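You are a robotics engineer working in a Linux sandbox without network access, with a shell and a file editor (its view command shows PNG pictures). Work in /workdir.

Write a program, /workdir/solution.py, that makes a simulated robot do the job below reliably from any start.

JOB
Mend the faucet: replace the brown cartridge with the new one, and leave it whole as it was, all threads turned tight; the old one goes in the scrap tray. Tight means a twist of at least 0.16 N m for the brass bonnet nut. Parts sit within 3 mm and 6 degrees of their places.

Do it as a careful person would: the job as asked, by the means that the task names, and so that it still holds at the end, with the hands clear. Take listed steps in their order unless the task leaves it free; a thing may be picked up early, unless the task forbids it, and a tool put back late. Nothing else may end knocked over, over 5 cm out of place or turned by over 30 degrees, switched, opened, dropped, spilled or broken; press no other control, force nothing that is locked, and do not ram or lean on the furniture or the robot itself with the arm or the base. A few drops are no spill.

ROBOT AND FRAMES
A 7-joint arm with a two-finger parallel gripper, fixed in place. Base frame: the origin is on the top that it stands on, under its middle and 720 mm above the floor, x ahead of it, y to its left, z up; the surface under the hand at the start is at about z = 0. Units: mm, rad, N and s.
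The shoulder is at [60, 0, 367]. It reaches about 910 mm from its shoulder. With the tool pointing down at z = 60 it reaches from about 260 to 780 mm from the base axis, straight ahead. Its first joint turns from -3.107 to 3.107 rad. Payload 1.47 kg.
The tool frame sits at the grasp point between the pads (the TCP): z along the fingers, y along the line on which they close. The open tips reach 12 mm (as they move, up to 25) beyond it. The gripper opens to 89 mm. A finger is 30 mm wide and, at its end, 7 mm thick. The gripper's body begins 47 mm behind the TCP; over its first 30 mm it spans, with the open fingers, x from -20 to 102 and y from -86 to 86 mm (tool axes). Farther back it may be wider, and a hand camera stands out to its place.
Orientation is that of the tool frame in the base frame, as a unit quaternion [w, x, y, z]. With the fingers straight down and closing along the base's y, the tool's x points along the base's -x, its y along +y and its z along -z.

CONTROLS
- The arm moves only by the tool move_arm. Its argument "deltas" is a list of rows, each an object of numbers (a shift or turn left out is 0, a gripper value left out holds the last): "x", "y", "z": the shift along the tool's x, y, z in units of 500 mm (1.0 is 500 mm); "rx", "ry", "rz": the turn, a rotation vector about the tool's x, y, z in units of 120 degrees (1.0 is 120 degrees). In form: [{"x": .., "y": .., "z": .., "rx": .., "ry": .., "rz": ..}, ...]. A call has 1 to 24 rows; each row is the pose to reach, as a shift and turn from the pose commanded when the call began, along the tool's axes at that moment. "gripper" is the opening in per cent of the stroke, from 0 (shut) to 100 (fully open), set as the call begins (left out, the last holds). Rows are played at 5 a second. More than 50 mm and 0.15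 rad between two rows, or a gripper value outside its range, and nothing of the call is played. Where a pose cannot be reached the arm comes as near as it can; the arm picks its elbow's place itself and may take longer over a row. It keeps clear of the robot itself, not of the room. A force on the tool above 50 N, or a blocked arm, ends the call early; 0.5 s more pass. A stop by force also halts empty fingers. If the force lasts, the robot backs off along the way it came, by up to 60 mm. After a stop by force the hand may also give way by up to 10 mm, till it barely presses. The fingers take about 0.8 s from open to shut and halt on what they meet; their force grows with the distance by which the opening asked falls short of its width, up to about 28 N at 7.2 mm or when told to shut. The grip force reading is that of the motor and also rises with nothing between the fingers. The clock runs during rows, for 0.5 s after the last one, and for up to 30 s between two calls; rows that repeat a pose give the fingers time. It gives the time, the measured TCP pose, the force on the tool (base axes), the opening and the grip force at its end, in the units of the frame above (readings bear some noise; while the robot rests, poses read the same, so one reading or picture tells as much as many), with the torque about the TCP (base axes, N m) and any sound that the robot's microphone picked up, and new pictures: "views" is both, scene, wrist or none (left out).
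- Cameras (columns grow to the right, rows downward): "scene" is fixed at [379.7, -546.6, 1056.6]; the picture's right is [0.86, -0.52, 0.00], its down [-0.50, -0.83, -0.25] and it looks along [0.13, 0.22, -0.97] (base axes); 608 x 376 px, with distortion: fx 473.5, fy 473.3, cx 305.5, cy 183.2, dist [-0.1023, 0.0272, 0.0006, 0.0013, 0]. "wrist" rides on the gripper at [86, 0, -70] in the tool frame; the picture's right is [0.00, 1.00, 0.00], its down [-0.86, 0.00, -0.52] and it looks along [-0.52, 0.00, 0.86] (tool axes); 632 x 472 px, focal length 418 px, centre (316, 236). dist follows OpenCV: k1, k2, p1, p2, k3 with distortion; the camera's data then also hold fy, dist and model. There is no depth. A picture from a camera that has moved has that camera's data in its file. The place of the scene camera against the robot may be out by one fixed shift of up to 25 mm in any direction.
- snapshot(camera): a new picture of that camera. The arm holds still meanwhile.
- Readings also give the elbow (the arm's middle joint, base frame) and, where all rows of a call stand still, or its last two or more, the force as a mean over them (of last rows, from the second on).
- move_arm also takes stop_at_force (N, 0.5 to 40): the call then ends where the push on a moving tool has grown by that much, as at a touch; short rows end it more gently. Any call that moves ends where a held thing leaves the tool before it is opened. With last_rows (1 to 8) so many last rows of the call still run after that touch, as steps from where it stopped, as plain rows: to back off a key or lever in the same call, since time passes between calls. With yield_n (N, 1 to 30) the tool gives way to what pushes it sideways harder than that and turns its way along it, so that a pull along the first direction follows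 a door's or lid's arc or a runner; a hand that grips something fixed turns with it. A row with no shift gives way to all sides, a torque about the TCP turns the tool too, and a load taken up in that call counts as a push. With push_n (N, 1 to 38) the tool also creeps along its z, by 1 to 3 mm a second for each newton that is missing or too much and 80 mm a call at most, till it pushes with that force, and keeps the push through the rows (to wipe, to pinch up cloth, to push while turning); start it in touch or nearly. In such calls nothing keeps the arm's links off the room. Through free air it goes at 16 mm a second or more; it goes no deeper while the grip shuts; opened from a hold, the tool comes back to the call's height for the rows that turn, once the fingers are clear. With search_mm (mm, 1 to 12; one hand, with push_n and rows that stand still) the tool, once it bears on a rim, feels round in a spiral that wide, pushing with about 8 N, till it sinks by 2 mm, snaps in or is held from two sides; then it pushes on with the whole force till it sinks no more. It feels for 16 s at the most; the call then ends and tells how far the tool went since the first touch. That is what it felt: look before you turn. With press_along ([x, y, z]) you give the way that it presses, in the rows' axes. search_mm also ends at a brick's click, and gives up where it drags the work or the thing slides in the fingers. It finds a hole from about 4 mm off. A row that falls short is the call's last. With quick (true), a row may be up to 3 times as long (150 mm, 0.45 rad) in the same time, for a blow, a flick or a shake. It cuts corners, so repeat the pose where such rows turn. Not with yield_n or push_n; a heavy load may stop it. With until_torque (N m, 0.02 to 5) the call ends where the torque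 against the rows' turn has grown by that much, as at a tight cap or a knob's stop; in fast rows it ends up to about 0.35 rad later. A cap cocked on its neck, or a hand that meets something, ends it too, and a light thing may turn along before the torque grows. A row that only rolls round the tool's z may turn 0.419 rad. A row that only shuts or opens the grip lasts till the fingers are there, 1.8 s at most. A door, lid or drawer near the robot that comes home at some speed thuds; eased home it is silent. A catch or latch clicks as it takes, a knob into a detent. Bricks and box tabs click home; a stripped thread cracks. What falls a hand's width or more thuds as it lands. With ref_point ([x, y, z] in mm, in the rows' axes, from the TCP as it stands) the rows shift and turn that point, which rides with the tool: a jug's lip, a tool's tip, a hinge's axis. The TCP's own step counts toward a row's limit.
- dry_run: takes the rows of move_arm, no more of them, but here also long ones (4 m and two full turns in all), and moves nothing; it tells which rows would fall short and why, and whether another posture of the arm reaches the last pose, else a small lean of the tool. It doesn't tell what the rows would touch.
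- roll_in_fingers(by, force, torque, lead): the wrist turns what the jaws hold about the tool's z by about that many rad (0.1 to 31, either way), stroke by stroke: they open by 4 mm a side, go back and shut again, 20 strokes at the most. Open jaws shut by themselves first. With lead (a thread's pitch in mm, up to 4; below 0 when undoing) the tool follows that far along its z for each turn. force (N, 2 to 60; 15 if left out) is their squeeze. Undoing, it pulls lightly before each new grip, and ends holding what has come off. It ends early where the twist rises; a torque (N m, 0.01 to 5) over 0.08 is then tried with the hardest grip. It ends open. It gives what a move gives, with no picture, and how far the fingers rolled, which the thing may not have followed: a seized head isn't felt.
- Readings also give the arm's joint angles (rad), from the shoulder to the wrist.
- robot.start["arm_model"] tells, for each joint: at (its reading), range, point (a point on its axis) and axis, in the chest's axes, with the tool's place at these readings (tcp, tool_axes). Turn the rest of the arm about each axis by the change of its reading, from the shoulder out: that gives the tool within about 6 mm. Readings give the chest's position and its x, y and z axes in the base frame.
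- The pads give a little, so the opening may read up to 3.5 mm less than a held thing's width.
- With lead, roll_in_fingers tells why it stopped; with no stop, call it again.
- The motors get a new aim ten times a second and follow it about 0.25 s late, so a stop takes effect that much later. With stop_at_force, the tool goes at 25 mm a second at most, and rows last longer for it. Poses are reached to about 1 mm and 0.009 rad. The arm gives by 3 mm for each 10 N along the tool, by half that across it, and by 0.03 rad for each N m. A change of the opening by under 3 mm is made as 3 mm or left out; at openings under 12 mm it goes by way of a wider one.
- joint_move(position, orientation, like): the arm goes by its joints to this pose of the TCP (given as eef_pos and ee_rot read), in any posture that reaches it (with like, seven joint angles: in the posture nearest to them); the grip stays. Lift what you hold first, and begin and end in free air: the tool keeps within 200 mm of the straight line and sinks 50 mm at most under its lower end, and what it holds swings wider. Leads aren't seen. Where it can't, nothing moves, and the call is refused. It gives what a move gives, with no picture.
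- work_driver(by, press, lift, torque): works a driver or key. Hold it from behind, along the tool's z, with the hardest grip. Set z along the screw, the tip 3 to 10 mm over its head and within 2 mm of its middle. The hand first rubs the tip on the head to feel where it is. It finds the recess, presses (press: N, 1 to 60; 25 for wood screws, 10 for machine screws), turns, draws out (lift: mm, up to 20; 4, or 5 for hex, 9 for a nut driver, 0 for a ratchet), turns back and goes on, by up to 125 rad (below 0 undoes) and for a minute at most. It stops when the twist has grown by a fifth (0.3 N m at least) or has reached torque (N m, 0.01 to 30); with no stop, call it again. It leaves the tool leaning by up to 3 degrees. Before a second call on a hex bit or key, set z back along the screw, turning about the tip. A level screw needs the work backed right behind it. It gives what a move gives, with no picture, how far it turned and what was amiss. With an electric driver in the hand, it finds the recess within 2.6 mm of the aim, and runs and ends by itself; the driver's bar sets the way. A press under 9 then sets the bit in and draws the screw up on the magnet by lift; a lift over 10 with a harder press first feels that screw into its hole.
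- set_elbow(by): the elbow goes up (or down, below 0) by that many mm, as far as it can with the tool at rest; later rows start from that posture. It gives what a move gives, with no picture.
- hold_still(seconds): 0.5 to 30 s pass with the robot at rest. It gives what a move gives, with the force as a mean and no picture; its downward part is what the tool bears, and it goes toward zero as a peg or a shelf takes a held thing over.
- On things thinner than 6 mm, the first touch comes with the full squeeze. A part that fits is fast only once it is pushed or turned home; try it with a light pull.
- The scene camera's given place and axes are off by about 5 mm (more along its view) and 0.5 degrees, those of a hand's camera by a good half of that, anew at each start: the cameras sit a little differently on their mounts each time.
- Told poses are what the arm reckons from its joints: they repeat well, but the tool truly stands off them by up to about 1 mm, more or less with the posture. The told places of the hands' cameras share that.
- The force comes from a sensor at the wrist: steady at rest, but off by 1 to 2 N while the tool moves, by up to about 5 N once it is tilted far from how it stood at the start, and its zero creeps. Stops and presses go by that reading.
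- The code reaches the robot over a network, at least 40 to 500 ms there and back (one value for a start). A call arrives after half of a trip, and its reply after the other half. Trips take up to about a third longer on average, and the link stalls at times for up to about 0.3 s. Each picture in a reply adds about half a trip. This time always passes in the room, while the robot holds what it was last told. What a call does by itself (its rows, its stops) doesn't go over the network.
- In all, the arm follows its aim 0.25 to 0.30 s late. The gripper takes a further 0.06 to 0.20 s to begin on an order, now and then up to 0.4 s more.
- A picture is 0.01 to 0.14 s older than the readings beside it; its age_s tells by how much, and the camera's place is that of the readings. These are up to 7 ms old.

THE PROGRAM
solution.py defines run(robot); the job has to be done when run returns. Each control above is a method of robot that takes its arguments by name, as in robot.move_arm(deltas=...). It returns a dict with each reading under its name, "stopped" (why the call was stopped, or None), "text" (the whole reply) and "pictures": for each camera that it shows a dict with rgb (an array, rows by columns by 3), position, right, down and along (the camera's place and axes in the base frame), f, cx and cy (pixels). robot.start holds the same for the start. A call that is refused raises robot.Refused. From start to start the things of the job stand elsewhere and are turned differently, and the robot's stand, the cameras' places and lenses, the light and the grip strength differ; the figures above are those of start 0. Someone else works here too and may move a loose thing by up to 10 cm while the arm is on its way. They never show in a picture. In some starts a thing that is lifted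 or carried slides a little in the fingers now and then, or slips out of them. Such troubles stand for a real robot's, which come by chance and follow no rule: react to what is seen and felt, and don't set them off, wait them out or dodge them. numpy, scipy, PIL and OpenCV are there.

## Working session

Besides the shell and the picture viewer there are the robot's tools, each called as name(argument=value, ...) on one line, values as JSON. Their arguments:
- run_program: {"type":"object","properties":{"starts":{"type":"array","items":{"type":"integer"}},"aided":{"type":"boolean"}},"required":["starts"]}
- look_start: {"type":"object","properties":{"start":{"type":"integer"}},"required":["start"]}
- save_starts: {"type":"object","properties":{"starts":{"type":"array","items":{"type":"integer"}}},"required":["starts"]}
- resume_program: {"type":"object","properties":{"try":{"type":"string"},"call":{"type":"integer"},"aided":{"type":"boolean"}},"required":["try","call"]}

Start 0 reads:
time: 0.0
eef_pos: [69.8, -461.6, 432.7]
ee_rot: [0.0, 0.0, 1.0, 0.0]
contact_force: [-0.1, 0.0, -0.2]
moment: [0.01, -0.02, 0.0]
width: 88.8
grasp_force: 0.1
joint angles: [-1.576, -0.059, 0.026, 1.805, 0.002, 1.396, 1.59]
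elbow: [61.0, -35.0, 663.1]
chest position: [0.1, 0.1, 367.0]
chest axes: [[1.0, 0.0, 0.0], [0.0, 1.0, 0.0], [0.0, 0.0, 1.0]]
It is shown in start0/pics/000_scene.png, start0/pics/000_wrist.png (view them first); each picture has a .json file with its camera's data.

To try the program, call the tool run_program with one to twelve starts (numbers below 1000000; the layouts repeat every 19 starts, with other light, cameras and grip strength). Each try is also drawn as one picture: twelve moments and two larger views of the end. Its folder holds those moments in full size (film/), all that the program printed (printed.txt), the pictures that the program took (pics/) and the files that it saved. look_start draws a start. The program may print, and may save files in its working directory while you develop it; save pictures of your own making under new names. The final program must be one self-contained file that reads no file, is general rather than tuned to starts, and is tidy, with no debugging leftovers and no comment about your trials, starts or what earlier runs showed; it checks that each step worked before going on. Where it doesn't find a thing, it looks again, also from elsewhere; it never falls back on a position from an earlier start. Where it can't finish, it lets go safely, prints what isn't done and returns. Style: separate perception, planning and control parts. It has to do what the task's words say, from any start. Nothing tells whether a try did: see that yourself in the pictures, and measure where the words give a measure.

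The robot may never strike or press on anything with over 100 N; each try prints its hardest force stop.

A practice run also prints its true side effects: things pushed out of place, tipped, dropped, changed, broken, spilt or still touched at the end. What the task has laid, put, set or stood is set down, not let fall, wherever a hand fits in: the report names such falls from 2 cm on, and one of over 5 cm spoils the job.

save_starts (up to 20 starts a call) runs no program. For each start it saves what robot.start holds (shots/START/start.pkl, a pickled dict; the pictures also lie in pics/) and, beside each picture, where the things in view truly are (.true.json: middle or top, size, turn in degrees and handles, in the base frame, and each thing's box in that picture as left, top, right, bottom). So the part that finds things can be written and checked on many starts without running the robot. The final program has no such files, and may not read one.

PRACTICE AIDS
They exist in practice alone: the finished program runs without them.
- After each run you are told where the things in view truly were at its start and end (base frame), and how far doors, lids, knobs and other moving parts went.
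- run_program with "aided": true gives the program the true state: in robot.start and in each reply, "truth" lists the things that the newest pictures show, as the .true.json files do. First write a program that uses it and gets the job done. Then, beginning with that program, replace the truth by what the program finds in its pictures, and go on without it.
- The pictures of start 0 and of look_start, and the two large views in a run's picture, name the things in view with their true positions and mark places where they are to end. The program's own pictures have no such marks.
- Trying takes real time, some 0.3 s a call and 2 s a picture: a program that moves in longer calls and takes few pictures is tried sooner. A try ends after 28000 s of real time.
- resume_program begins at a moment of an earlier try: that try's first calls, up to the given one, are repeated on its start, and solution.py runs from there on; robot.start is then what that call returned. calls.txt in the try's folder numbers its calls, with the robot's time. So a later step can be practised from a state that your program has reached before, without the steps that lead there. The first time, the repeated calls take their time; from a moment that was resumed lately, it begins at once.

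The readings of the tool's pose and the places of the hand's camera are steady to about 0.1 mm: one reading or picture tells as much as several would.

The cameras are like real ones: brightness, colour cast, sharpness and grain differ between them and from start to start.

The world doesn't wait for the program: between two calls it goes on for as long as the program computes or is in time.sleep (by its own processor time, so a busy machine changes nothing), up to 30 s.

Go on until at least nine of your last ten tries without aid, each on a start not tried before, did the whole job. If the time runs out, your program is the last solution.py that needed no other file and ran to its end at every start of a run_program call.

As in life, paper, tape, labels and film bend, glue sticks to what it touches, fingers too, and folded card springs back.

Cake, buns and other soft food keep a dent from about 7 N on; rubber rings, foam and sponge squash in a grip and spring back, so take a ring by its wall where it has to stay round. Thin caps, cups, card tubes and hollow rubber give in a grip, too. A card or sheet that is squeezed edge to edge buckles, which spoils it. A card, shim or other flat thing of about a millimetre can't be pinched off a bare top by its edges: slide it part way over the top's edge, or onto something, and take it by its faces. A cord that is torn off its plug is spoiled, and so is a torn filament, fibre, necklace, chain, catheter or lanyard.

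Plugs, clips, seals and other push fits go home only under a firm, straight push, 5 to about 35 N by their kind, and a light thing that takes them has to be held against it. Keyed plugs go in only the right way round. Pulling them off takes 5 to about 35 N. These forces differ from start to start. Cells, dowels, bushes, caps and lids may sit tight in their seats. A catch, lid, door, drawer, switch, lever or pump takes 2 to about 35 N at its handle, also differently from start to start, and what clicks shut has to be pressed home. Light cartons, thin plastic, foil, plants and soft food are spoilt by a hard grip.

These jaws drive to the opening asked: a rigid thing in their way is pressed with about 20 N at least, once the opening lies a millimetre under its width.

```bash
cd /workdir; ls -laR . | head -50; cat start0/pics/*.json
```

```text
.:
total 16
drwxr-xr-x  4 agent agent 4096 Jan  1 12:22 .
drwxr-xr-x 22 root  root  4096 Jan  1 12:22 ..
drwxr-xr-x  2 agent agent 4096 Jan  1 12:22 pics
drwxr-xr-x  3 agent agent 4096 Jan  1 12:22 start0

./pics:
total 8
drwxr-xr-x 2 agent agent 4096 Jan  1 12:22 .
drwxr-xr-x 4 agent agent 4096 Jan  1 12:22 ..

./start0:
total 12
drwxr-xr-x 3 agent agent 4096 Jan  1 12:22 .
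drwxr-xr-x 4 agent agent 4096 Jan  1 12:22 ..
drwxr-xr-x 2 agent agent 4096 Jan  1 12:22 pics

./start0/pics:
total 796
drwxr-xr-x 2 agent agent   4096 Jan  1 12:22 .
drwxr-xr-x 3 agent agent   4096 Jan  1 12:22 ..
-rw-r--r-- 1 agent agent    275 Jan  1  1970 000_scene.json
-rw-r--r-- 1 agent agent 342366 Jan  1  1970 000_scene.png
-rw-r--r-- 1 agent agent    191 Jan  1  1970 000_wrist.json
-rw-r--r-- 1 agent agent 452192 Jan  1  1970 000_wrist.png
{"position": [379.7, -546.6, 1056.6], "right": [0.8561, -0.5167, 0.0], "down": [-0.4997, -0.8279, -0.2545], "along": [0.1315, 0.2179, -0.9671], "f": 473.5, "cx": 305.5, "cy": 183.2, "fy": 473.3, "dist": [-0.1023, 0.0272, 0.0006, 0.0013, 0], "model": "radial", "age_s": 0.114}{"position": [-17.1, -461.6, 503.0], "right": [-0.001, 1.0, 0.0016], "down": [0.8553, 0.0001, 0.5181], "along": [0.5181, 0.0019, -0.8553], "f": 417.7, "cx": 316.0, "cy": 236.0, "age_s": 0.11}
```

View /workdir/start0/pics/000_scene.png

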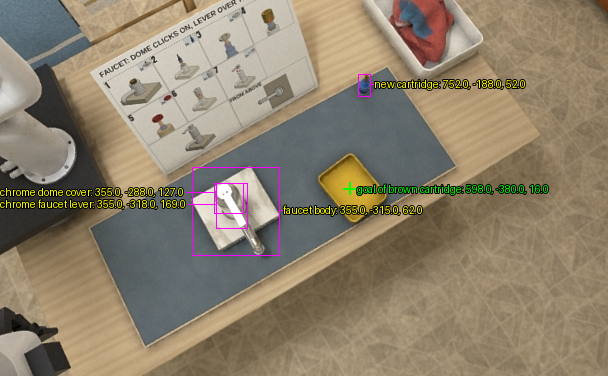

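View /workdir/start0/pics/000_wrist.png

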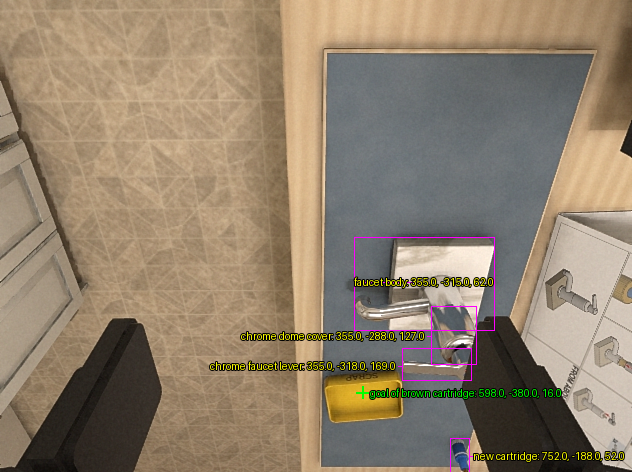

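save_starts(starts=[0,1,2,3,4,5,6,7,8,9,10,11,12,13,14,15,16,17,18])

```text
shots/0: start.pkl, pics/000_scene.true.json, pics/000_wrist.true.json
shots/1: start.pkl, pics/000_scene.true.json, pics/000_wrist.true.json
shots/2: start.pkl, pics/000_scene.true.json, pics/000_wrist.true.json
shots/3: start.pkl, pics/000_scene.true.json, pics/000_wrist.true.json
shots/4: start.pkl, pics/000_scene.true.json, pics/000_wrist.true.json
shots/5: start.pkl, pics/000_scene.true.json, pics/000_wrist.true.json
shots/6: start.pkl, pics/000_scene.true.json, pics/000_wrist.true.json
shots/7: start.pkl, pics/000_scene.true.json, pics/000_wrist.true.json
shots/8: start.pkl, pics/000_scene.true.json, pics/000_wrist.true.json
shots/9: start.pkl, pics/000_scene.true.json, pics/000_wrist.true.json
shots/10: start.pkl, pics/000_scene.true.json, pics/000_wrist.true.json
shots/11: start.pkl, pics/000_scene.true.json, pics/000_wrist.true.json
shots/12: start.pkl, pics/000_scene.true.json, pics/000_wrist.true.json
shots/13: start.pkl, pics/000_scene.true.json, pics/000_wrist.true.json
shots/14: start.pkl, pics/000_scene.true.json, pics/000_wrist.true.json
shots/15: start.pkl, pics/000_scene.true.json, pics/000_wrist.true.json
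shots/16: start.pkl, pics/000_scene.true.json, pics/000_wrist.true.json
shots/17: start.pkl, pics/000_scene.true.json, pics/000_wrist.true.json
shots/18: start.pkl, pics/000_scene.true.json, pics/000_wrist.true.json
```

```bash
cd /workdir; python -c "
from PIL import Image
im=Image.open('start0/pics/000_scene.png').crop((80,0,340,190)).resize((1300,950),Image.LANCZOS); im.save('/tmp/card.png')"; nproc; free -g; python -V; pip list 2>/dev/null
```

```text
2
               total        used        free      shared  buff/cache   available
Mem:               3           0           3           0           0           3
Swap:              0           0           0
Python 3.13.15
```

View /tmp/card.png

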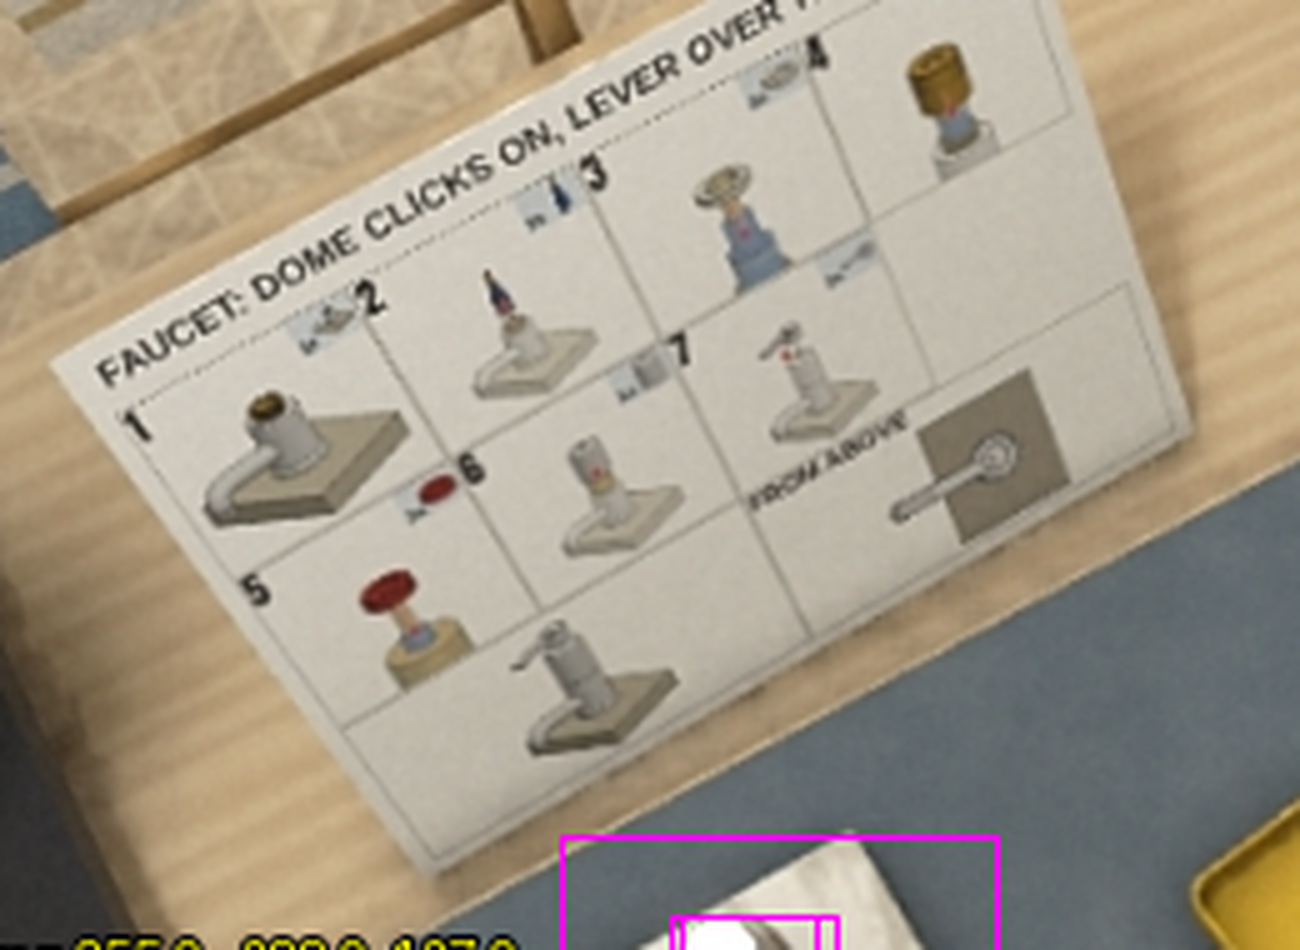

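```bash
cd /workdir; cat shots/0/pics/000_scene.true.json; echo; cat shots/0/pics/000_wrist.true.json; echo; python -c "
import pickle
d=pickle.load(open('shots/0/start.pkl','rb'))
for k,v in d.items():
    if k!='pictures': print(k,v)
for k,v in d['pictures'].items(): print(k,{a:(b if a!='rgb' else b.shape) for a,b in v.items()})
"
```

```text
{"time_s": 0.0, "things": [{"name": "faucet body", "centre": [355.0, -315.0, 62.0], "size": [150.0, 185.0, 99.0], "yaw": 0.0, "tilt": 0, "foot_top_z": [12.0, 111.0], "box": [192, 167, 279, 255]}, {"name": "new cartridge", "centre": [752.0, -188.0, 52.0], "size": [25.0, 25.0, 79.0], "yaw": 130.0, "tilt": 0, "foot_top_z": [12.0, 91.0], "box": [358, 74, 370, 96]}, {"name": "chrome faucet lever", "centre": [355.0, -318.0, 169.0], "size": [32.0, 91.0, 23.0], "yaw": 0.0, "tilt": 5, "foot_top_z": [154.0, 185.0], "box": [216, 183, 247, 228]}, {"name": "chrome dome cover", "centre": [355.0, -288.0, 127.0], "size": [50.0, 50.0, 56.0], "yaw": 0.0, "tilt": 0, "foot_top_z": [99.0, 156.0], "box": [214, 183, 243, 213]}, {"name": "scrap tray", "top": [598.0, -380.0, 16.0], "size": [120.0, 90.0], "yaw": -83.0}]}
{"time_s": 0.0, "things": [{"name": "faucet body", "centre": [355.0, -315.0, 62.0], "size": [150.0, 185.0, 99.0], "yaw": 0.0, "tilt": 0, "foot_top_z": [12.0, 111.0], "box": [354, 237, 494, 330]}, {"name": "new cartridge", "centre": [752.0, -188.0, 52.0], "size": [25.0, 25.0, 79.0], "yaw": 130.0, "tilt": 0, "foot_top_z": [12.0, 91.0], "box": [450, 438, 469, 472]}, {"name": "chrome faucet lever", "centre": [355.0, -318.0, 169.0], "size": [32.0, 91.0, 23.0], "yaw": 0.0, "tilt": 5, "foot_top_z": [154.0, 185.0], "box": [402, 348, 471, 380]}, {"name": "chrome dome cover", "centre": [355.0, -288.0, 127.0], "size": [50.0, 50.0, 56.0], "yaw": 0.0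, "tilt": 0, "foot_top_z": [99.0, 156.0], "box": [431, 306, 476, 364]}, {"name": "scrap tray", "top": [598.0, -380.0, 16.0], "size": [120.0, 90.0], "yaw": -83.0}]}
stopped None
text time: 0.0
eef_pos: [69.8, -461.6, 432.7]
ee_rot: [0.0, 0.0, 1.0, 0.0]
contact_force: [-0.1, 0.0, -0.2]
moment: [0.01, -0.02, 0.0]
width: 88.8
grasp_force: 0.1
joint angles: [-1.576, -0.059, 0.026, 1.805, 0.002, 1.396, 1.59]
elbow: [61.0, -35.0, 663.1]
chest position: [0.1, 0.1, 367.0]
chest axes: [[1.0, 0.0, 0.0], [0.0, 1.0, 0.0], [0.0, 0.0, 1.0]]
time 0.0
eef_pos [69.8, -461.6, 432.7]
ee_rot [0.0, 0.0, 1.0, 0.0]
contact_force [-0.1, 0.0, -0.2]
moment [0.01, -0.02, 0.0]
width 88.8
grasp_force 0.1
joint angles [-1.576, -0.059, 0.026, 1.805, 0.002, 1.396, 1.59]
elbow [61.0, -35.0, 663.1]
chest position [0.1, 0.1, 367.0]
chest axes [[1.0, 0.0, 0.0], [0.0, 1.0, 0.0], [0.0, 0.0, 1.0]]
arm_model {'at': [-1.57656, -0.05917, 0.02618, 1.80467, 0.00105, 1.39609, 1.59052], 'range': [[-3.05433, 3.05433], [-2.02458, 2.05949], [-3.05433, 3.05433], [-0.05236, 3.15905], [-3.05433, 3.05433], [-1.65806, 3.10669], [-3.05433, 3.05433]], 'point': [[60.0, 0.0, 0.0], [60.0, 0.0, 0.0], [60.1, 17.3, 292.5], [61.2, -35.1, 295.6], [68.3, -385.7, 312.4], [68.3, -385.7, 312.4], [69.8, -461.7, 215.4]], 'axis': [[0.0, 0.0, 1.0], [1.0, -0.0058, 0.0], [0.0003, 0.0592, 0.9982], [0.9998, 0.0204, -0.0015], [0.0198, -0.9846, -0.1738], [0.9998, 0.0202, -0.0006], [-0.0006, 0.0, -1.0]], 'slides': [False, False, False, False, False, False, False], 'tcp': [69.7, -461.7, 65.6], 'tool_axes': [[-1.0, -0.0004, 0.0006], [-0.0004, 1.0, 0.0], [-0.0006, 0.0, -1.0]]}
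scene {'position': array([ 379.7, -546.6, 1056.6]), 'right': array([ 0.8561, -0.5167,  0.    ]), 'down': array([-0.4997, -0.8279, -0.2545]), 'along': array([ 0.1315,  0.2179, -0.9671]), 'f': 473.5, 'cx': 305.5, 'cy': 183.2, 'fy': 473.3, 'dist': array([-0.1023,  0.0272,  0.0006,  0.0013,  0.    ]), 'model': 'radial', 'age_s': 0.114, 'rgb': (376, 608, 3)}
wrist {'position': array([ -17.1, -461.6,  503. ]), 'right': array([-0.001 ,  1.    ,  0.0016]), 'down': array([8.553e-01, 1.000e-04, 5.181e-01]), 'along': array([ 0.5181,  0.0019, -0.8553]), 'f': 417.7, 'cx': 316.0, 'cy': 236.0, 'age_s': 0.11, 'rgb': (472, 632, 3)}
```

```bash
cd /workdir; python -c "
import pickle,json,numpy as np
from PIL import Image
ims=[];ws=[]
for s in range(19):
    d=pickle.load(open(f'shots/{s}/start.pkl','rb'))
    print(s,d['eef_pos'],d['ee_rot'],d['pictures']['scene']['position'],d['pictures']['scene']['rgb'].shape,d['pictures']['wrist']['rgb'].shape,d['pictures']['wrist']['f'])
    t=json.load(open(f'shots/{s}/pics/000_scene.true.json'))
    t=t if isinstance(t,list) else t.get('things',t)
    for x in t: print('    ',{k:v for k,v in x.items() if k not in('box',)})
    ims.append(Image.fromarray(d['pictures']['scene']['rgb']))
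    ws.append(Image.fromarray(d['pictures']['wrist']['rgb']))
for k in range(0,19,9):
    M=Image.new('RGB',(3*640,3*400))
    for i,im in enumerate(ims[k:k+9]): M.paste(im,(i%3*640,i//3*400))
    M.save(f'/tmp/m{k}.png')
    M=Image.new('RGB',(3*640,3*480))
    for i,im in enumerate(ws[k:k+9]): M.paste(im,(i%3*640,i//3*480))
    M.save(f'/tmp/w{k}.png')
"
```

```text
0 [69.8, -461.6, 432.7] [0.0, 0.0, 1.0, 0.0] [ 379.7 -546.6 1056.6] (376, 608, 3) (472, 632, 3) 417.7
     {'name': 'faucet body', 'centre': [355.0, -315.0, 62.0], 'size': [150.0, 185.0, 99.0], 'yaw': 0.0, 'tilt': 0, 'foot_top_z': [12.0, 111.0]}
     {'name': 'new cartridge', 'centre': [752.0, -188.0, 52.0], 'size': [25.0, 25.0, 79.0], 'yaw': 130.0, 'tilt': 0, 'foot_top_z': [12.0, 91.0]}
     {'name': 'chrome faucet lever', 'centre': [355.0, -318.0, 169.0], 'size': [32.0, 91.0, 23.0], 'yaw': 0.0, 'tilt': 5, 'foot_top_z': [154.0, 185.0]}
     {'name': 'chrome dome cover', 'centre': [355.0, -288.0, 127.0], 'size': [50.0, 50.0, 56.0], 'yaw': 0.0, 'tilt': 0, 'foot_top_z': [99.0, 156.0]}
     {'name': 'scrap tray', 'top': [598.0, -380.0, 16.0], 'size': [120.0, 90.0], 'yaw': -83.0}
1 [-16.7, -420.6, 403.8] [0.0, 0.0, 1.0, 0.0] [1165.9 -887.1 1007.7] (376, 608, 3) (472, 632, 3) 417.7
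     {'name': 'faucet body', 'centre': [218.0, -298.0, 62.0], 'size': [150.0, 185.0, 99.0], 'yaw': 12.0, 'tilt': 0, 'foot_top_z': [12.0, 111.0]}
     {'name': 'new cartridge', 'centre': [742.0, -166.0, 52.0], 'size': [25.0, 25.0, 79.0], 'yaw': 132.0, 'tilt': 0, 'foot_top_z': [12.0, 91.0]}
     {'name': 'chrome faucet lever', 'centre': [218.0, -300.0, 169.0], 'size': [32.0, 91.0, 23.0], 'yaw': 12.0, 'tilt': 5, 'foot_top_z': [154.0, 185.0]}
     {'name': 'chrome dome cover', 'centre': [212.0, -271.0, 127.0], 'size': [50.0, 50.0, 56.0], 'yaw': 12.0, 'tilt': 0, 'foot_top_z': [99.0, 156.0]}
     {'name': 'scrap tray', 'top': [588.0, -371.0, 16.0], 'size': [120.0, 90.0], 'yaw': 151.0}
2 [398.0, -34.2, 431.4] [0.002, 0.0, 1.0, 0.0] [ 460.7 -752.  1282.7] (376, 608, 3) (472, 632, 3) 417.7
     {'name': 'faucet body', 'centre': [209.0, -315.0, 62.0], 'size': [150.0, 185.0, 99.0], 'yaw': -17.0, 'tilt': 0, 'foot_top_z': [12.0, 111.0]}
     {'name': 'new cartridge', 'centre': [779.0, -208.0, 52.0], 'size': [25.0, 25.0, 79.0], 'yaw': -80.0, 'tilt': 0, 'foot_top_z': [12.0, 91.0]}
     {'name': 'chrome faucet lever', 'centre': [208.0, -317.0, 169.0], 'size': [32.0, 91.0, 23.0], 'yaw': -17.0, 'tilt': 5, 'foot_top_z': [154.0, 185.0]}
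     {'name': 'chrome dome cover', 'centre': [217.0, -288.0, 127.0], 'size': [50.0, 50.0, 56.0], 'yaw': -17.0, 'tilt': 0, 'foot_top_z': [99.0, 156.0]}
     {'name': 'scrap tray', 'top': [432.0, -206.0, 16.0], 'size': [120.0, 90.0], 'yaw': 2.0}
     {'name': 'leaflet', 'centre': [435.0, -28.0, 133.0], 'size': [420.0, 193.0, 265.0], 'yaw': 0.0, 'tilt': 0, 'foot_top_z': [0.0, 265.0]}
     {'name': 'white guest towel', 'centre': [384.0, 330.0, 176.0], 'corners': [[494.0, 345.0, 254.0], [275.0, 345.0, 252.0], [275.0, 316.0, 253.0], [494.0, 316.0, 251.0]], 'top_z': 281.0, 'own_corners': [[275.0, 318.0, 60.0], [493.0, 320.0, 59.0], [494.0, 343.0, 88.0], [276.0, 340.0, 88.0]], 'lies_open': 0.11}
     {'name': 'scrap tray', 'centre': [432.0, -206.0, 25.0], 'size': [130.0, 100.0, 25.0], 'yaw': 2.0, 'tilt': 0, 'foot_top_z': [12.0, 37.0]}
3 [116.7, -346.6, 440.2] [0.0, 0.0, 1.0, 0.0] [ 117.  -935.3  957. ] (376, 608, 3) (472, 632, 3) 417.7
     {'name': 'faucet body', 'centre': [133.0, -508.0, 62.0], 'size': [150.0, 185.0, 99.0], 'yaw': -36.0, 'tilt': 0, 'foot_top_z': [12.0, 111.0]}
     {'name': 'new cartridge', 'centre': [433.0, -745.0, 52.0], 'size': [25.0, 25.0, 79.0], 'yaw': 140.0, 'tilt': 0, 'foot_top_z': [12.0, 91.0]}
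     {'name': 'chrome faucet lever', 'centre': [131.0, -510.0, 169.0], 'size': [32.0, 91.0, 23.0], 'yaw': -36.0, 'tilt': 5, 'foot_top_z': [154.0, 185.0]}
     {'name': 'chrome dome cover', 'centre': [149.0, -486.0, 127.0], 'size': [50.0, 50.0, 56.0], 'yaw': -36.0, 'tilt': 0, 'foot_top_z': [99.0, 156.0]}
     {'name': 'scrap tray', 'top': [368.0, -645.0, 16.0], 'size': [120.0, 90.0], 'yaw': 41.0}
     {'name': 'leaflet', 'centre': [319.0, -345.0, 133.0], 'size': [420.0, 193.0, 265.0], 'yaw': -45.0, 'tilt': 0, 'foot_top_z': [0.0, 265.0]}
4 [341.2, -150.6, 415.4] [-0.001, 0.003, 1.0, 0.0] [ 580.6 -597.9  961.5] (376, 608, 3) (472, 632, 3) 417.7
     {'name': 'faucet body', 'centre': [351.0, -327.0, 62.0], 'size': [150.0, 185.0, 99.0], 'yaw': -38.0, 'tilt': 0, 'foot_top_z': [12.0, 111.0]}
     {'name': 'new cartridge', 'centre': [745.0, -180.0, 52.0], 'size': [25.0, 25.0, 79.0], 'yaw': -22.0, 'tilt': 0, 'foot_top_z': [12.0, 91.0]}
     {'name': 'chrome faucet lever', 'centre': [350.0, -329.0, 169.0], 'size': [32.0, 91.0, 23.0], 'yaw': -38.0, 'tilt': 5, 'foot_top_z': [154.0, 185.0]}
     {'name': 'chrome dome cover', 'centre': [368.0, -306.0, 127.0], 'size': [50.0, 50.0, 56.0], 'yaw': -38.0, 'tilt': 0, 'foot_top_z': [99.0, 156.0]}
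     {'name': 'scrap tray', 'top': [738.0, -354.0, 16.0], 'size': [120.0, 90.0], 'yaw': 47.0}
     {'name': 'leaflet', 'centre': [465.0, -29.0, 133.0], 'size': [420.0, 193.0, 265.0], 'yaw': 1.0, 'tilt': 0, 'foot_top_z': [0.0, 265.0]}
5 [242.2, -331.9, 393.7] [0.002, 0.0, 1.0, 0.0] [-479.3 -325.   625.2] (376, 608, 3) (472, 632, 3) 417.7
     {'name': 'faucet body', 'centre': [18.0, -479.0, 62.0], 'size': [150.0, 185.0, 99.0], 'yaw': -71.0, 'tilt': 0, 'foot_top_z': [12.0, 111.0]}
     {'name': 'new cartridge', 'centre': [299.0, -783.0, 52.0], 'size': [25.0, 25.0, 79.0], 'yaw': -54.0, 'tilt': 0, 'foot_top_z': [12.0, 91.0]}
     {'name': 'chrome faucet lever', 'centre': [16.0, -480.0, 169.0], 'size': [32.0, 91.0, 23.0], 'yaw': -71.0, 'tilt': 5, 'foot_top_z': [154.0, 185.0]}
     {'name': 'chrome dome cover', 'centre': [44.0, -470.0, 127.0], 'size': [50.0, 50.0, 56.0], 'yaw': -71.0, 'tilt': 0, 'foot_top_z': [99.0, 156.0]}
     {'name': 'scrap tray', 'top': [342.0, -673.0, 16.0], 'size': [120.0, 90.0], 'yaw': 14.0}
     {'name': 'leaflet', 'centre': [319.0, -345.0, 133.0], 'size': [420.0, 193.0, 265.0], 'yaw': -45.0, 'tilt': 0, 'foot_top_z': [0.0, 265.0]}
     {'name': 'white guest towel', 'centre': [505.0, -39.0, 176.0], 'corners': [[594.0, -105.0, 254.0], [439.0, 49.0, 252.0], [418.0, 29.0, 253.0], [573.0, -126.0, 251.0]], 'top_z': 281.0, 'own_corners': [[419.0, 31.0, 60.0], [574.0, -122.0, 59.0], [592.0, -107.0, 88.0], [436.0, 45.0, 88.0]], 'lies_open': 0.11}
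6 [-172.3, -460.2, 428.9] [0.0, -0.001, 1.0, 0.0] [  523.7 -1708.5  1184.6] (376, 608, 3) (472, 632, 3) 417.7
     {'name': 'faucet body', 'centre': [43.0, -405.0, 62.0], 'size': [150.0, 185.0, 99.0], 'yaw': -42.0, 'tilt': 0, 'foot_top_z': [12.0, 111.0]}
     {'name': 'new cartridge', 'centre': [323.0, -740.0, 52.0], 'size': [25.0, 25.0, 79.0], 'yaw': 90.0, 'tilt': 0, 'foot_top_z': [12.0, 91.0]}
     {'name': 'chrome faucet lever', 'centre': [41.0, -406.0, 169.0], 'size': [32.0, 91.0, 23.0], 'yaw': -42.0, 'tilt': 5, 'foot_top_z': [154.0, 185.0]}
     {'name': 'chrome dome cover', 'centre': [61.0, -385.0, 127.0], 'size': [50.0, 50.0, 56.0], 'yaw': -42.0, 'tilt': 0, 'foot_top_z': [99.0, 156.0]}
     {'name': 'scrap tray', 'top': [209.0, -488.0, 16.0], 'size': [120.0, 90.0], 'yaw': 150.0}
7 [-180.8, -485.4, 407.8] [0.0, 0.001, 1.0, 0.001] [ -44.  -732.1  948.2] (376, 608, 3) (472, 632, 3) 417.7
     {'name': 'faucet body', 'centre': [66.0, -453.0, 62.0], 'size': [150.0, 185.0, 99.0], 'yaw': -48.0, 'tilt': 0, 'foot_top_z': [12.0, 111.0]}
     {'name': 'new cartridge', 'centre': [374.0, -607.0, 52.0], 'size': [25.0, 25.0, 79.0], 'yaw': -32.0, 'tilt': 0, 'foot_top_z': [12.0, 91.0]}
     {'name': 'chrome faucet lever', 'centre': [65.0, -454.0, 169.0], 'size': [32.0, 91.0, 23.0], 'yaw': -48.0, 'tilt': 5, 'foot_top_z': [154.0, 185.0]}
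     {'name': 'chrome dome cover', 'centre': [87.0, -434.0, 127.0], 'size': [50.0, 50.0, 56.0], 'yaw': -48.0, 'tilt': 0, 'foot_top_z': [99.0, 156.0]}
     {'name': 'scrap tray', 'top': [220.0, -603.0, 16.0], 'size': [120.0, 90.0], 'yaw': 93.0}
8 [134.1, -497.2, 398.0] [0.0, -0.001, 1.0, 0.0] [ -37.4 -731.4  936.9] (376, 608, 3) (472, 632, 3) 417.7
     {'name': 'faucet body', 'centre': [15.0, -463.0, 62.0], 'size': [150.0, 185.0, 99.0], 'yaw': -19.0, 'tilt': 0, 'foot_top_z': [12.0, 111.0]}
     {'name': 'new cartridge', 'centre': [384.0, -644.0, 52.0], 'size': [25.0, 25.0, 79.0], 'yaw': -106.0, 'tilt': 0, 'foot_top_z': [12.0, 91.0]}
     {'name': 'chrome faucet lever', 'centre': [14.0, -465.0, 169.0], 'size': [32.0, 91.0, 23.0], 'yaw': -19.0, 'tilt': 5, 'foot_top_z': [154.0, 185.0]}
     {'name': 'chrome dome cover', 'centre': [24.0, -437.0, 127.0], 'size': [50.0, 50.0, 56.0], 'yaw': -19.0, 'tilt': 0, 'foot_top_z': [99.0, 156.0]}
     {'name': 'scrap tray', 'top': [252.0, -601.0, 16.0], 'size': [120.0, 90.0], 'yaw': 14.0}
     {'name': 'leaflet', 'centre': [312.0, -343.0, 133.0], 'size': [420.0, 193.0, 265.0], 'yaw': -44.0, 'tilt': 0, 'foot_top_z': [0.0, 265.0]}
     {'name': 'faucet parts board', 'centre': [111.0, -539.0, 6.0], 'size': [800.0, 300.0, 12.0], 'yaw': -43.0, 'tilt': 0, 'foot_top_z': [0.0, 12.0]}
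     {'name': 'scrap tray', 'centre': [252.0, -601.0, 25.0], 'size': [130.0, 100.0, 25.0], 'yaw': 14.0, 'tilt': 0, 'foot_top_z': [12.0, 37.0]}
9 [422.9, -165.0, 377.0] [0.0, 0.0, 1.0, 0.0] [ 533.6 -566.   967. ] (376, 608, 3) (472, 632, 3) 417.7
     {'name': 'faucet body', 'centre': [415.0, -348.0, 62.0], 'size': [150.0, 185.0, 99.0], 'yaw': 41.0, 'tilt': 0, 'foot_top_z': [12.0, 111.0]}
     {'name': 'new cartridge', 'centre': [747.0, -340.0, 52.0], 'size': [25.0, 25.0, 79.0], 'yaw': 135.0, 'tilt': 0, 'foot_top_z': [12.0, 91.0]}
     {'name': 'chrome faucet lever', 'centre': [416.0, -349.0, 169.0], 'size': [32.0, 91.0, 23.0], 'yaw': 40.0, 'tilt': 5, 'foot_top_z': [154.0, 185.0]}
     {'name': 'chrome dome cover', 'centre': [397.0, -327.0, 127.0], 'size': [50.0, 50.0, 56.0], 'yaw': 41.0, 'tilt': 0, 'foot_top_z': [99.0, 156.0]}
     {'name': 'scrap tray', 'top': [640.0, -333.0, 16.0], 'size': [120.0, 90.0], 'yaw': 0.0}
     {'name': 'leaflet', 'centre': [458.0, -28.0, 133.0], 'size': [420.0, 193.0, 265.0], 'yaw': 1.0, 'tilt': 0, 'foot_top_z': [0.0, 265.0]}
     {'name': 'faucet parts board', 'centre': [470.0, -293.0, 6.0], 'size': [800.0, 300.0, 12.0], 'yaw': 0.0, 'tilt': 0, 'foot_top_z': [0.0, 12.0]}
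10 [15.9, -500.6, 426.9] [0.0, 0.001, 1.0, 0.0] [  221.5 -1256.    643.7] (376, 608, 3) (472, 632, 3) 417.7
     {'name': 'faucet body', 'centre': [57.0, -446.0, 62.0], 'size': [150.0, 185.0, 99.0], 'yaw': -54.0, 'tilt': 0, 'foot_top_z': [12.0, 111.0]}
     {'name': 'new cartridge', 'centre': [408.0, -719.0, 52.0], 'size': [25.0, 25.0, 79.0], 'yaw': 165.0, 'tilt': 0, 'foot_top_z': [12.0, 91.0]}
     {'name': 'chrome faucet lever', 'centre': [56.0, -447.0, 169.0], 'size': [32.0, 91.0, 23.0], 'yaw': -55.0, 'tilt': 5, 'foot_top_z': [154.0, 185.0]}
     {'name': 'chrome dome cover', 'centre': [80.0, -430.0, 127.0], 'size': [50.0, 50.0, 56.0], 'yaw': -54.0, 'tilt': 0, 'foot_top_z': [99.0, 156.0]}
     {'name': 'scrap tray', 'top': [198.0, -599.0, 16.0], 'size': [120.0, 90.0], 'yaw': 89.0}
     {'name': 'faucet parts board', 'centre': [116.0, -533.0, 6.0], 'size': [800.0, 300.0, 12.0], 'yaw': -46.0, 'tilt': 0, 'foot_top_z': [0.0, 12.0]}
11 [286.2, -308.7, 397.8] [0.0, 0.0, 1.0, 0.0] [ 446.8 -535.7  984. ] (376, 608, 3) (472, 632, 3) 417.7
     {'name': 'faucet body', 'centre': [224.0, -354.0, 62.0], 'size': [150.0, 185.0, 99.0], 'yaw': 23.0, 'tilt': 0, 'foot_top_z': [12.0, 111.0]}
     {'name': 'new cartridge', 'centre': [722.0, -202.0, 52.0], 'size': [25.0, 25.0, 79.0], 'yaw': -153.0, 'tilt': 0, 'foot_top_z': [12.0, 91.0]}
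     {'name': 'chrome faucet lever', 'centre': [224.0, -356.0, 169.0], 'size': [32.0, 91.0, 23.0], 'yaw': 23.0, 'tilt': 5, 'foot_top_z': [154.0, 185.0]}
     {'name': 'chrome dome cover', 'centre': [213.0, -329.0, 127.0], 'size': [50.0, 50.0, 56.0], 'yaw': 23.0, 'tilt': 0, 'foot_top_z': [99.0, 156.0]}
     {'name': 'scrap tray', 'top': [514.0, -292.0, 16.0], 'size': [120.0, 90.0], 'yaw': -81.0}
     {'name': 'faucet parts board', 'centre': [420.0, -293.0, 6.0], 'size': [800.0, 300.0, 12.0], 'yaw': 0.0, 'tilt': 0, 'foot_top_z': [0.0, 12.0]}
     {'name': 'scrap tray', 'centre': [514.0, -292.0, 25.0], 'size': [130.0, 100.0, 25.0], 'yaw': -81.0, 'tilt': 0, 'foot_top_z': [12.0, 37.0]}
12 [60.0, -369.8, 368.0] [0.0, 0.0, 1.0, 0.0] [ 145.5 -847.3  931.3] (376, 608, 3) (472, 632, 3) 417.7
     {'name': 'faucet body', 'centre': [93.0, -480.0, 62.0], 'size': [150.0, 185.0, 99.0], 'yaw': -43.0, 'tilt': 0, 'foot_top_z': [12.0, 111.0]}
     {'name': 'new cartridge', 'centre': [268.0, -786.0, 52.0], 'size': [25.0, 25.0, 79.0], 'yaw': 70.0, 'tilt': 0, 'foot_top_z': [12.0, 91.0]}
     {'name': 'chrome faucet lever', 'centre': [92.0, -481.0, 169.0], 'size': [32.0, 91.0, 23.0], 'yaw': -43.0, 'tilt': 5, 'foot_top_z': [154.0, 185.0]}
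     {'name': 'chrome dome cover', 'centre': [112.0, -460.0, 127.0], 'size': [50.0, 50.0, 56.0], 'yaw': -43.0, 'tilt': 0, 'foot_top_z': [99.0, 156.0]}
     {'name': 'scrap tray', 'top': [275.0, -575.0, 16.0], 'size': [120.0, 90.0], 'yaw': -74.0}
     {'name': 'leaflet', 'centre': [314.0, -343.0, 133.0], 'size': [420.0, 193.0, 265.0], 'yaw': -45.0, 'tilt': 0, 'foot_top_z': [0.0, 265.0]}
     {'name': 'faucet parts board', 'centre': [125.0, -539.0, 6.0], 'size': [800.0, 300.0, 12.0], 'yaw': -45.0, 'tilt': 0, 'foot_top_z': [0.0, 12.0]}
13 [135.4, -419.2, 375.8] [-0.001, -0.001, 1.0, -0.001] [ 461.4 -537.5 1007.4] (376, 608, 3) (472, 632, 3) 417.7
     {'name': 'faucet body', 'centre': [426.0, -329.0, 62.0], 'size': [150.0, 185.0, 99.0], 'yaw': -25.0, 'tilt': 0, 'foot_top_z': [12.0, 111.0]}
     {'name': 'new cartridge', 'centre': [768.0, -213.0, 52.0], 'size': [25.0, 25.0, 79.0], 'yaw': -122.0, 'tilt': 0, 'foot_top_z': [12.0, 91.0]}
     {'name': 'chrome faucet lever', 'centre': [425.0, -331.0, 169.0], 'size': [32.0, 91.0, 23.0], 'yaw': -25.0, 'tilt': 5, 'foot_top_z': [154.0, 185.0]}
     {'name': 'chrome dome cover', 'centre': [438.0, -304.0, 127.0], 'size': [50.0, 50.0, 56.0], 'yaw': -25.0, 'tilt': 0, 'foot_top_z': [99.0, 156.0]}
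     {'name': 'scrap tray', 'top': [674.0, -364.0, 16.0], 'size': [120.0, 90.0], 'yaw': -64.0}
14 [56.5, -354.2, 407.1] [0.0, -0.001, 1.0, 0.0] [ -51.5 -688.3  950. ] (376, 608, 3) (472, 632, 3) 417.7
     {'name': 'faucet body', 'centre': [58.0, -491.0, 62.0], 'size': [150.0, 185.0, 99.0], 'yaw': -14.0, 'tilt': 0, 'foot_top_z': [12.0, 111.0]}
     {'name': 'new cartridge', 'centre': [392.0, -686.0, 52.0], 'size': [25.0, 25.0, 79.0], 'yaw': 16.0, 'tilt': 0, 'foot_top_z': [12.0, 91.0]}
     {'name': 'chrome faucet lever', 'centre': [58.0, -493.0, 169.0], 'size': [32.0, 91.0, 23.0], 'yaw': -14.0, 'tilt': 5, 'foot_top_z': [154.0, 185.0]}
     {'name': 'chrome dome cover', 'centre': [65.0, -464.0, 127.0], 'size': [50.0, 50.0, 56.0], 'yaw': -14.0, 'tilt': 0, 'foot_top_z': [99.0, 156.0]}
     {'name': 'scrap tray', 'top': [218.0, -627.0, 16.0], 'size': [120.0, 90.0], 'yaw': -1.0}
     {'name': 'leaflet', 'centre': [320.0, -345.0, 133.0], 'size': [420.0, 193.0, 265.0], 'yaw': -45.0, 'tilt': 0, 'foot_top_z': [0.0, 265.0]}
     {'name': 'faucet parts board', 'centre': [111.0, -527.0, 6.0], 'size': [800.0, 300.0, 12.0], 'yaw': -45.0, 'tilt': 0, 'foot_top_z': [0.0, 12.0]}
15 [-225.9, -418.3, 358.7] [0.0, -0.001, 1.0, 0.0] [-132.2 -807.   934.1] (376, 608, 3) (472, 632, 3) 417.7
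     {'name': 'faucet body', 'centre': [86.0, -542.0, 62.0], 'size': [150.0, 185.0, 99.0], 'yaw': -23.0, 'tilt': 0, 'foot_top_z': [12.0, 111.0]}
     {'name': 'new cartridge', 'centre': [353.0, -694.0, 52.0], 'size': [25.0, 25.0, 79.0], 'yaw': -42.0, 'tilt': 0, 'foot_top_z': [12.0, 91.0]}
     {'name': 'chrome faucet lever', 'centre': [86.0, -544.0, 169.0], 'size': [32.0, 91.0, 23.0], 'yaw': -23.0, 'tilt': 5, 'foot_top_z': [154.0, 185.0]}
     {'name': 'chrome dome cover', 'centre': [97.0, -517.0, 127.0], 'size': [50.0, 50.0, 56.0], 'yaw': -23.0, 'tilt': 0, 'foot_top_z': [99.0, 156.0]}
     {'name': 'scrap tray', 'top': [238.0, -714.0, 16.0], 'size': [120.0, 90.0], 'yaw': 144.0}
16 [246.5, -262.0, 404.0] [0.0, 0.001, 1.0, 0.001] [ -52.3 -735.7  969.2] (376, 608, 3) (472, 632, 3) 417.7
     {'name': 'faucet body', 'centre': [-5.0, -503.0, 62.0], 'size': [150.0, 185.0, 99.0], 'yaw': -61.0, 'tilt': 0, 'foot_top_z': [12.0, 111.0]}
     {'name': 'new cartridge', 'centre': [410.0, -648.0, 52.0], 'size': [25.0, 25.0, 79.0], 'yaw': 14.0, 'tilt': 0, 'foot_top_z': [12.0, 91.0]}
     {'name': 'chrome faucet lever', 'centre': [-6.0, -504.0, 169.0], 'size': [32.0, 91.0, 23.0], 'yaw': -61.0, 'tilt': 5, 'foot_top_z': [154.0, 185.0]}
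     {'name': 'chrome dome cover', 'centre': [20.0, -490.0, 127.0], 'size': [50.0, 50.0, 56.0], 'yaw': -61.0, 'tilt': 0, 'foot_top_z': [99.0, 156.0]}
     {'name': 'scrap tray', 'top': [219.0, -641.0, 16.0], 'size': [120.0, 90.0], 'yaw': -15.0}
     {'name': 'leaflet', 'centre': [320.0, -345.0, 133.0], 'size': [420.0, 193.0, 265.0], 'yaw': -45.0, 'tilt': 0, 'foot_top_z': [0.0, 265.0]}
     {'name': 'white guest towel', 'centre': [505.0, -39.0, 176.0], 'corners': [[594.0, -105.0, 254.0], [439.0, 49.0, 252.0], [418.0, 29.0, 253.0], [573.0, -126.0, 251.0]], 'top_z': 281.0, 'own_corners': [[419.0, 31.0, 60.0], [574.0, -122.0, 59.0], [592.0, -107.0, 88.0], [436.0, 45.0, 88.0]], 'lies_open': 0.11}
17 [26.7, -528.1, 434.8] [0.0, -0.001, 1.0, 0.0] [-502.9 -552.   740.9] (376, 608, 3) (472, 632, 3) 417.7
     {'name': 'faucet body', 'centre': [-7.0, -500.0, 62.0], 'size': [150.0, 185.0, 99.0], 'yaw': -30.0, 'tilt': 0, 'foot_top_z': [12.0, 111.0]}
     {'name': 'new cartridge', 'centre': [283.0, -765.0, 52.0], 'size': [25.0, 25.0, 79.0], 'yaw': -20.0, 'tilt': 0, 'foot_top_z': [12.0, 91.0]}
     {'name': 'chrome faucet lever', 'centre': [-8.0, -502.0, 169.0], 'size': [32.0, 91.0, 23.0], 'yaw': -30.0, 'tilt': 5, 'foot_top_z': [154.0, 185.0]}
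     {'name': 'chrome dome cover', 'centre': [7.0, -476.0, 127.0], 'size': [50.0, 50.0, 56.0], 'yaw': -30.0, 'tilt': 0, 'foot_top_z': [99.0, 156.0]}
     {'name': 'scrap tray', 'top': [156.0, -677.0, 16.0], 'size': [120.0, 90.0], 'yaw': -107.0}
     {'name': 'faucet parts board', 'centre': [108.0, -518.0, 6.0], 'size': [800.0, 300.0, 12.0], 'yaw': -45.0, 'tilt': 0, 'foot_top_z': [0.0, 12.0]}
18 [299.2, 402.7, 397.4] [-0.001, 0.001, 1.0, 0.0] [ 703.7 1010.4  680.5] (376, 608, 3) (472, 632, 3) 417.7
     {'name': 'faucet body', 'centre': [330.0, 224.0, 62.0], 'size': [150.0, 185.0, 99.0], 'yaw': 136.0, 'tilt': 0, 'foot_top_z': [12.0, 111.0]}
     {'name': 'new cartridge', 'centre': [246.0, 779.0, 52.0], 'size': [25.0, 25.0, 79.0], 'yaw': -141.0, 'tilt': 0, 'foot_top_z': [12.0, 91.0]}
     {'name': 'chrome faucet lever', 'centre': [331.0, 225.0, 169.0], 'size': [32.0, 91.0, 23.0], 'yaw': 136.0, 'tilt': 5, 'foot_top_z': [154.0, 185.0]}
     {'name': 'chrome dome cover', 'centre': [311.0, 204.0, 127.0], 'size': [50.0, 50.0, 56.0], 'yaw': 136.0, 'tilt': 0, 'foot_top_z': [99.0, 156.0]}
     {'name': 'scrap tray', 'top': [315.0, 568.0, 16.0], 'size': [120.0, 90.0], 'yaw': 77.0}
     {'name': 'faucet parts board', 'centre': [322.0, 461.0, 6.0], 'size': [800.0, 300.0, 12.0], 'yaw': 91.0, 'tilt': 0, 'foot_top_z': [0.0, 12.0]}
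     {'name': 'scrap tray', 'centre': [315.0, 568.0, 25.0], 'size': [130.0, 100.0, 25.0], 'yaw': 77.0, 'tilt': 0, 'foot_top_z': [12.0, 37.0]}
     {'name': 'leaflet', 'centre': [35.0, 510.0, 133.0], 'size': [420.0, 193.0, 265.0], 'yaw': 90.0, 'tilt': 0, 'foot_top_z': [0.0, 265.0]}
```

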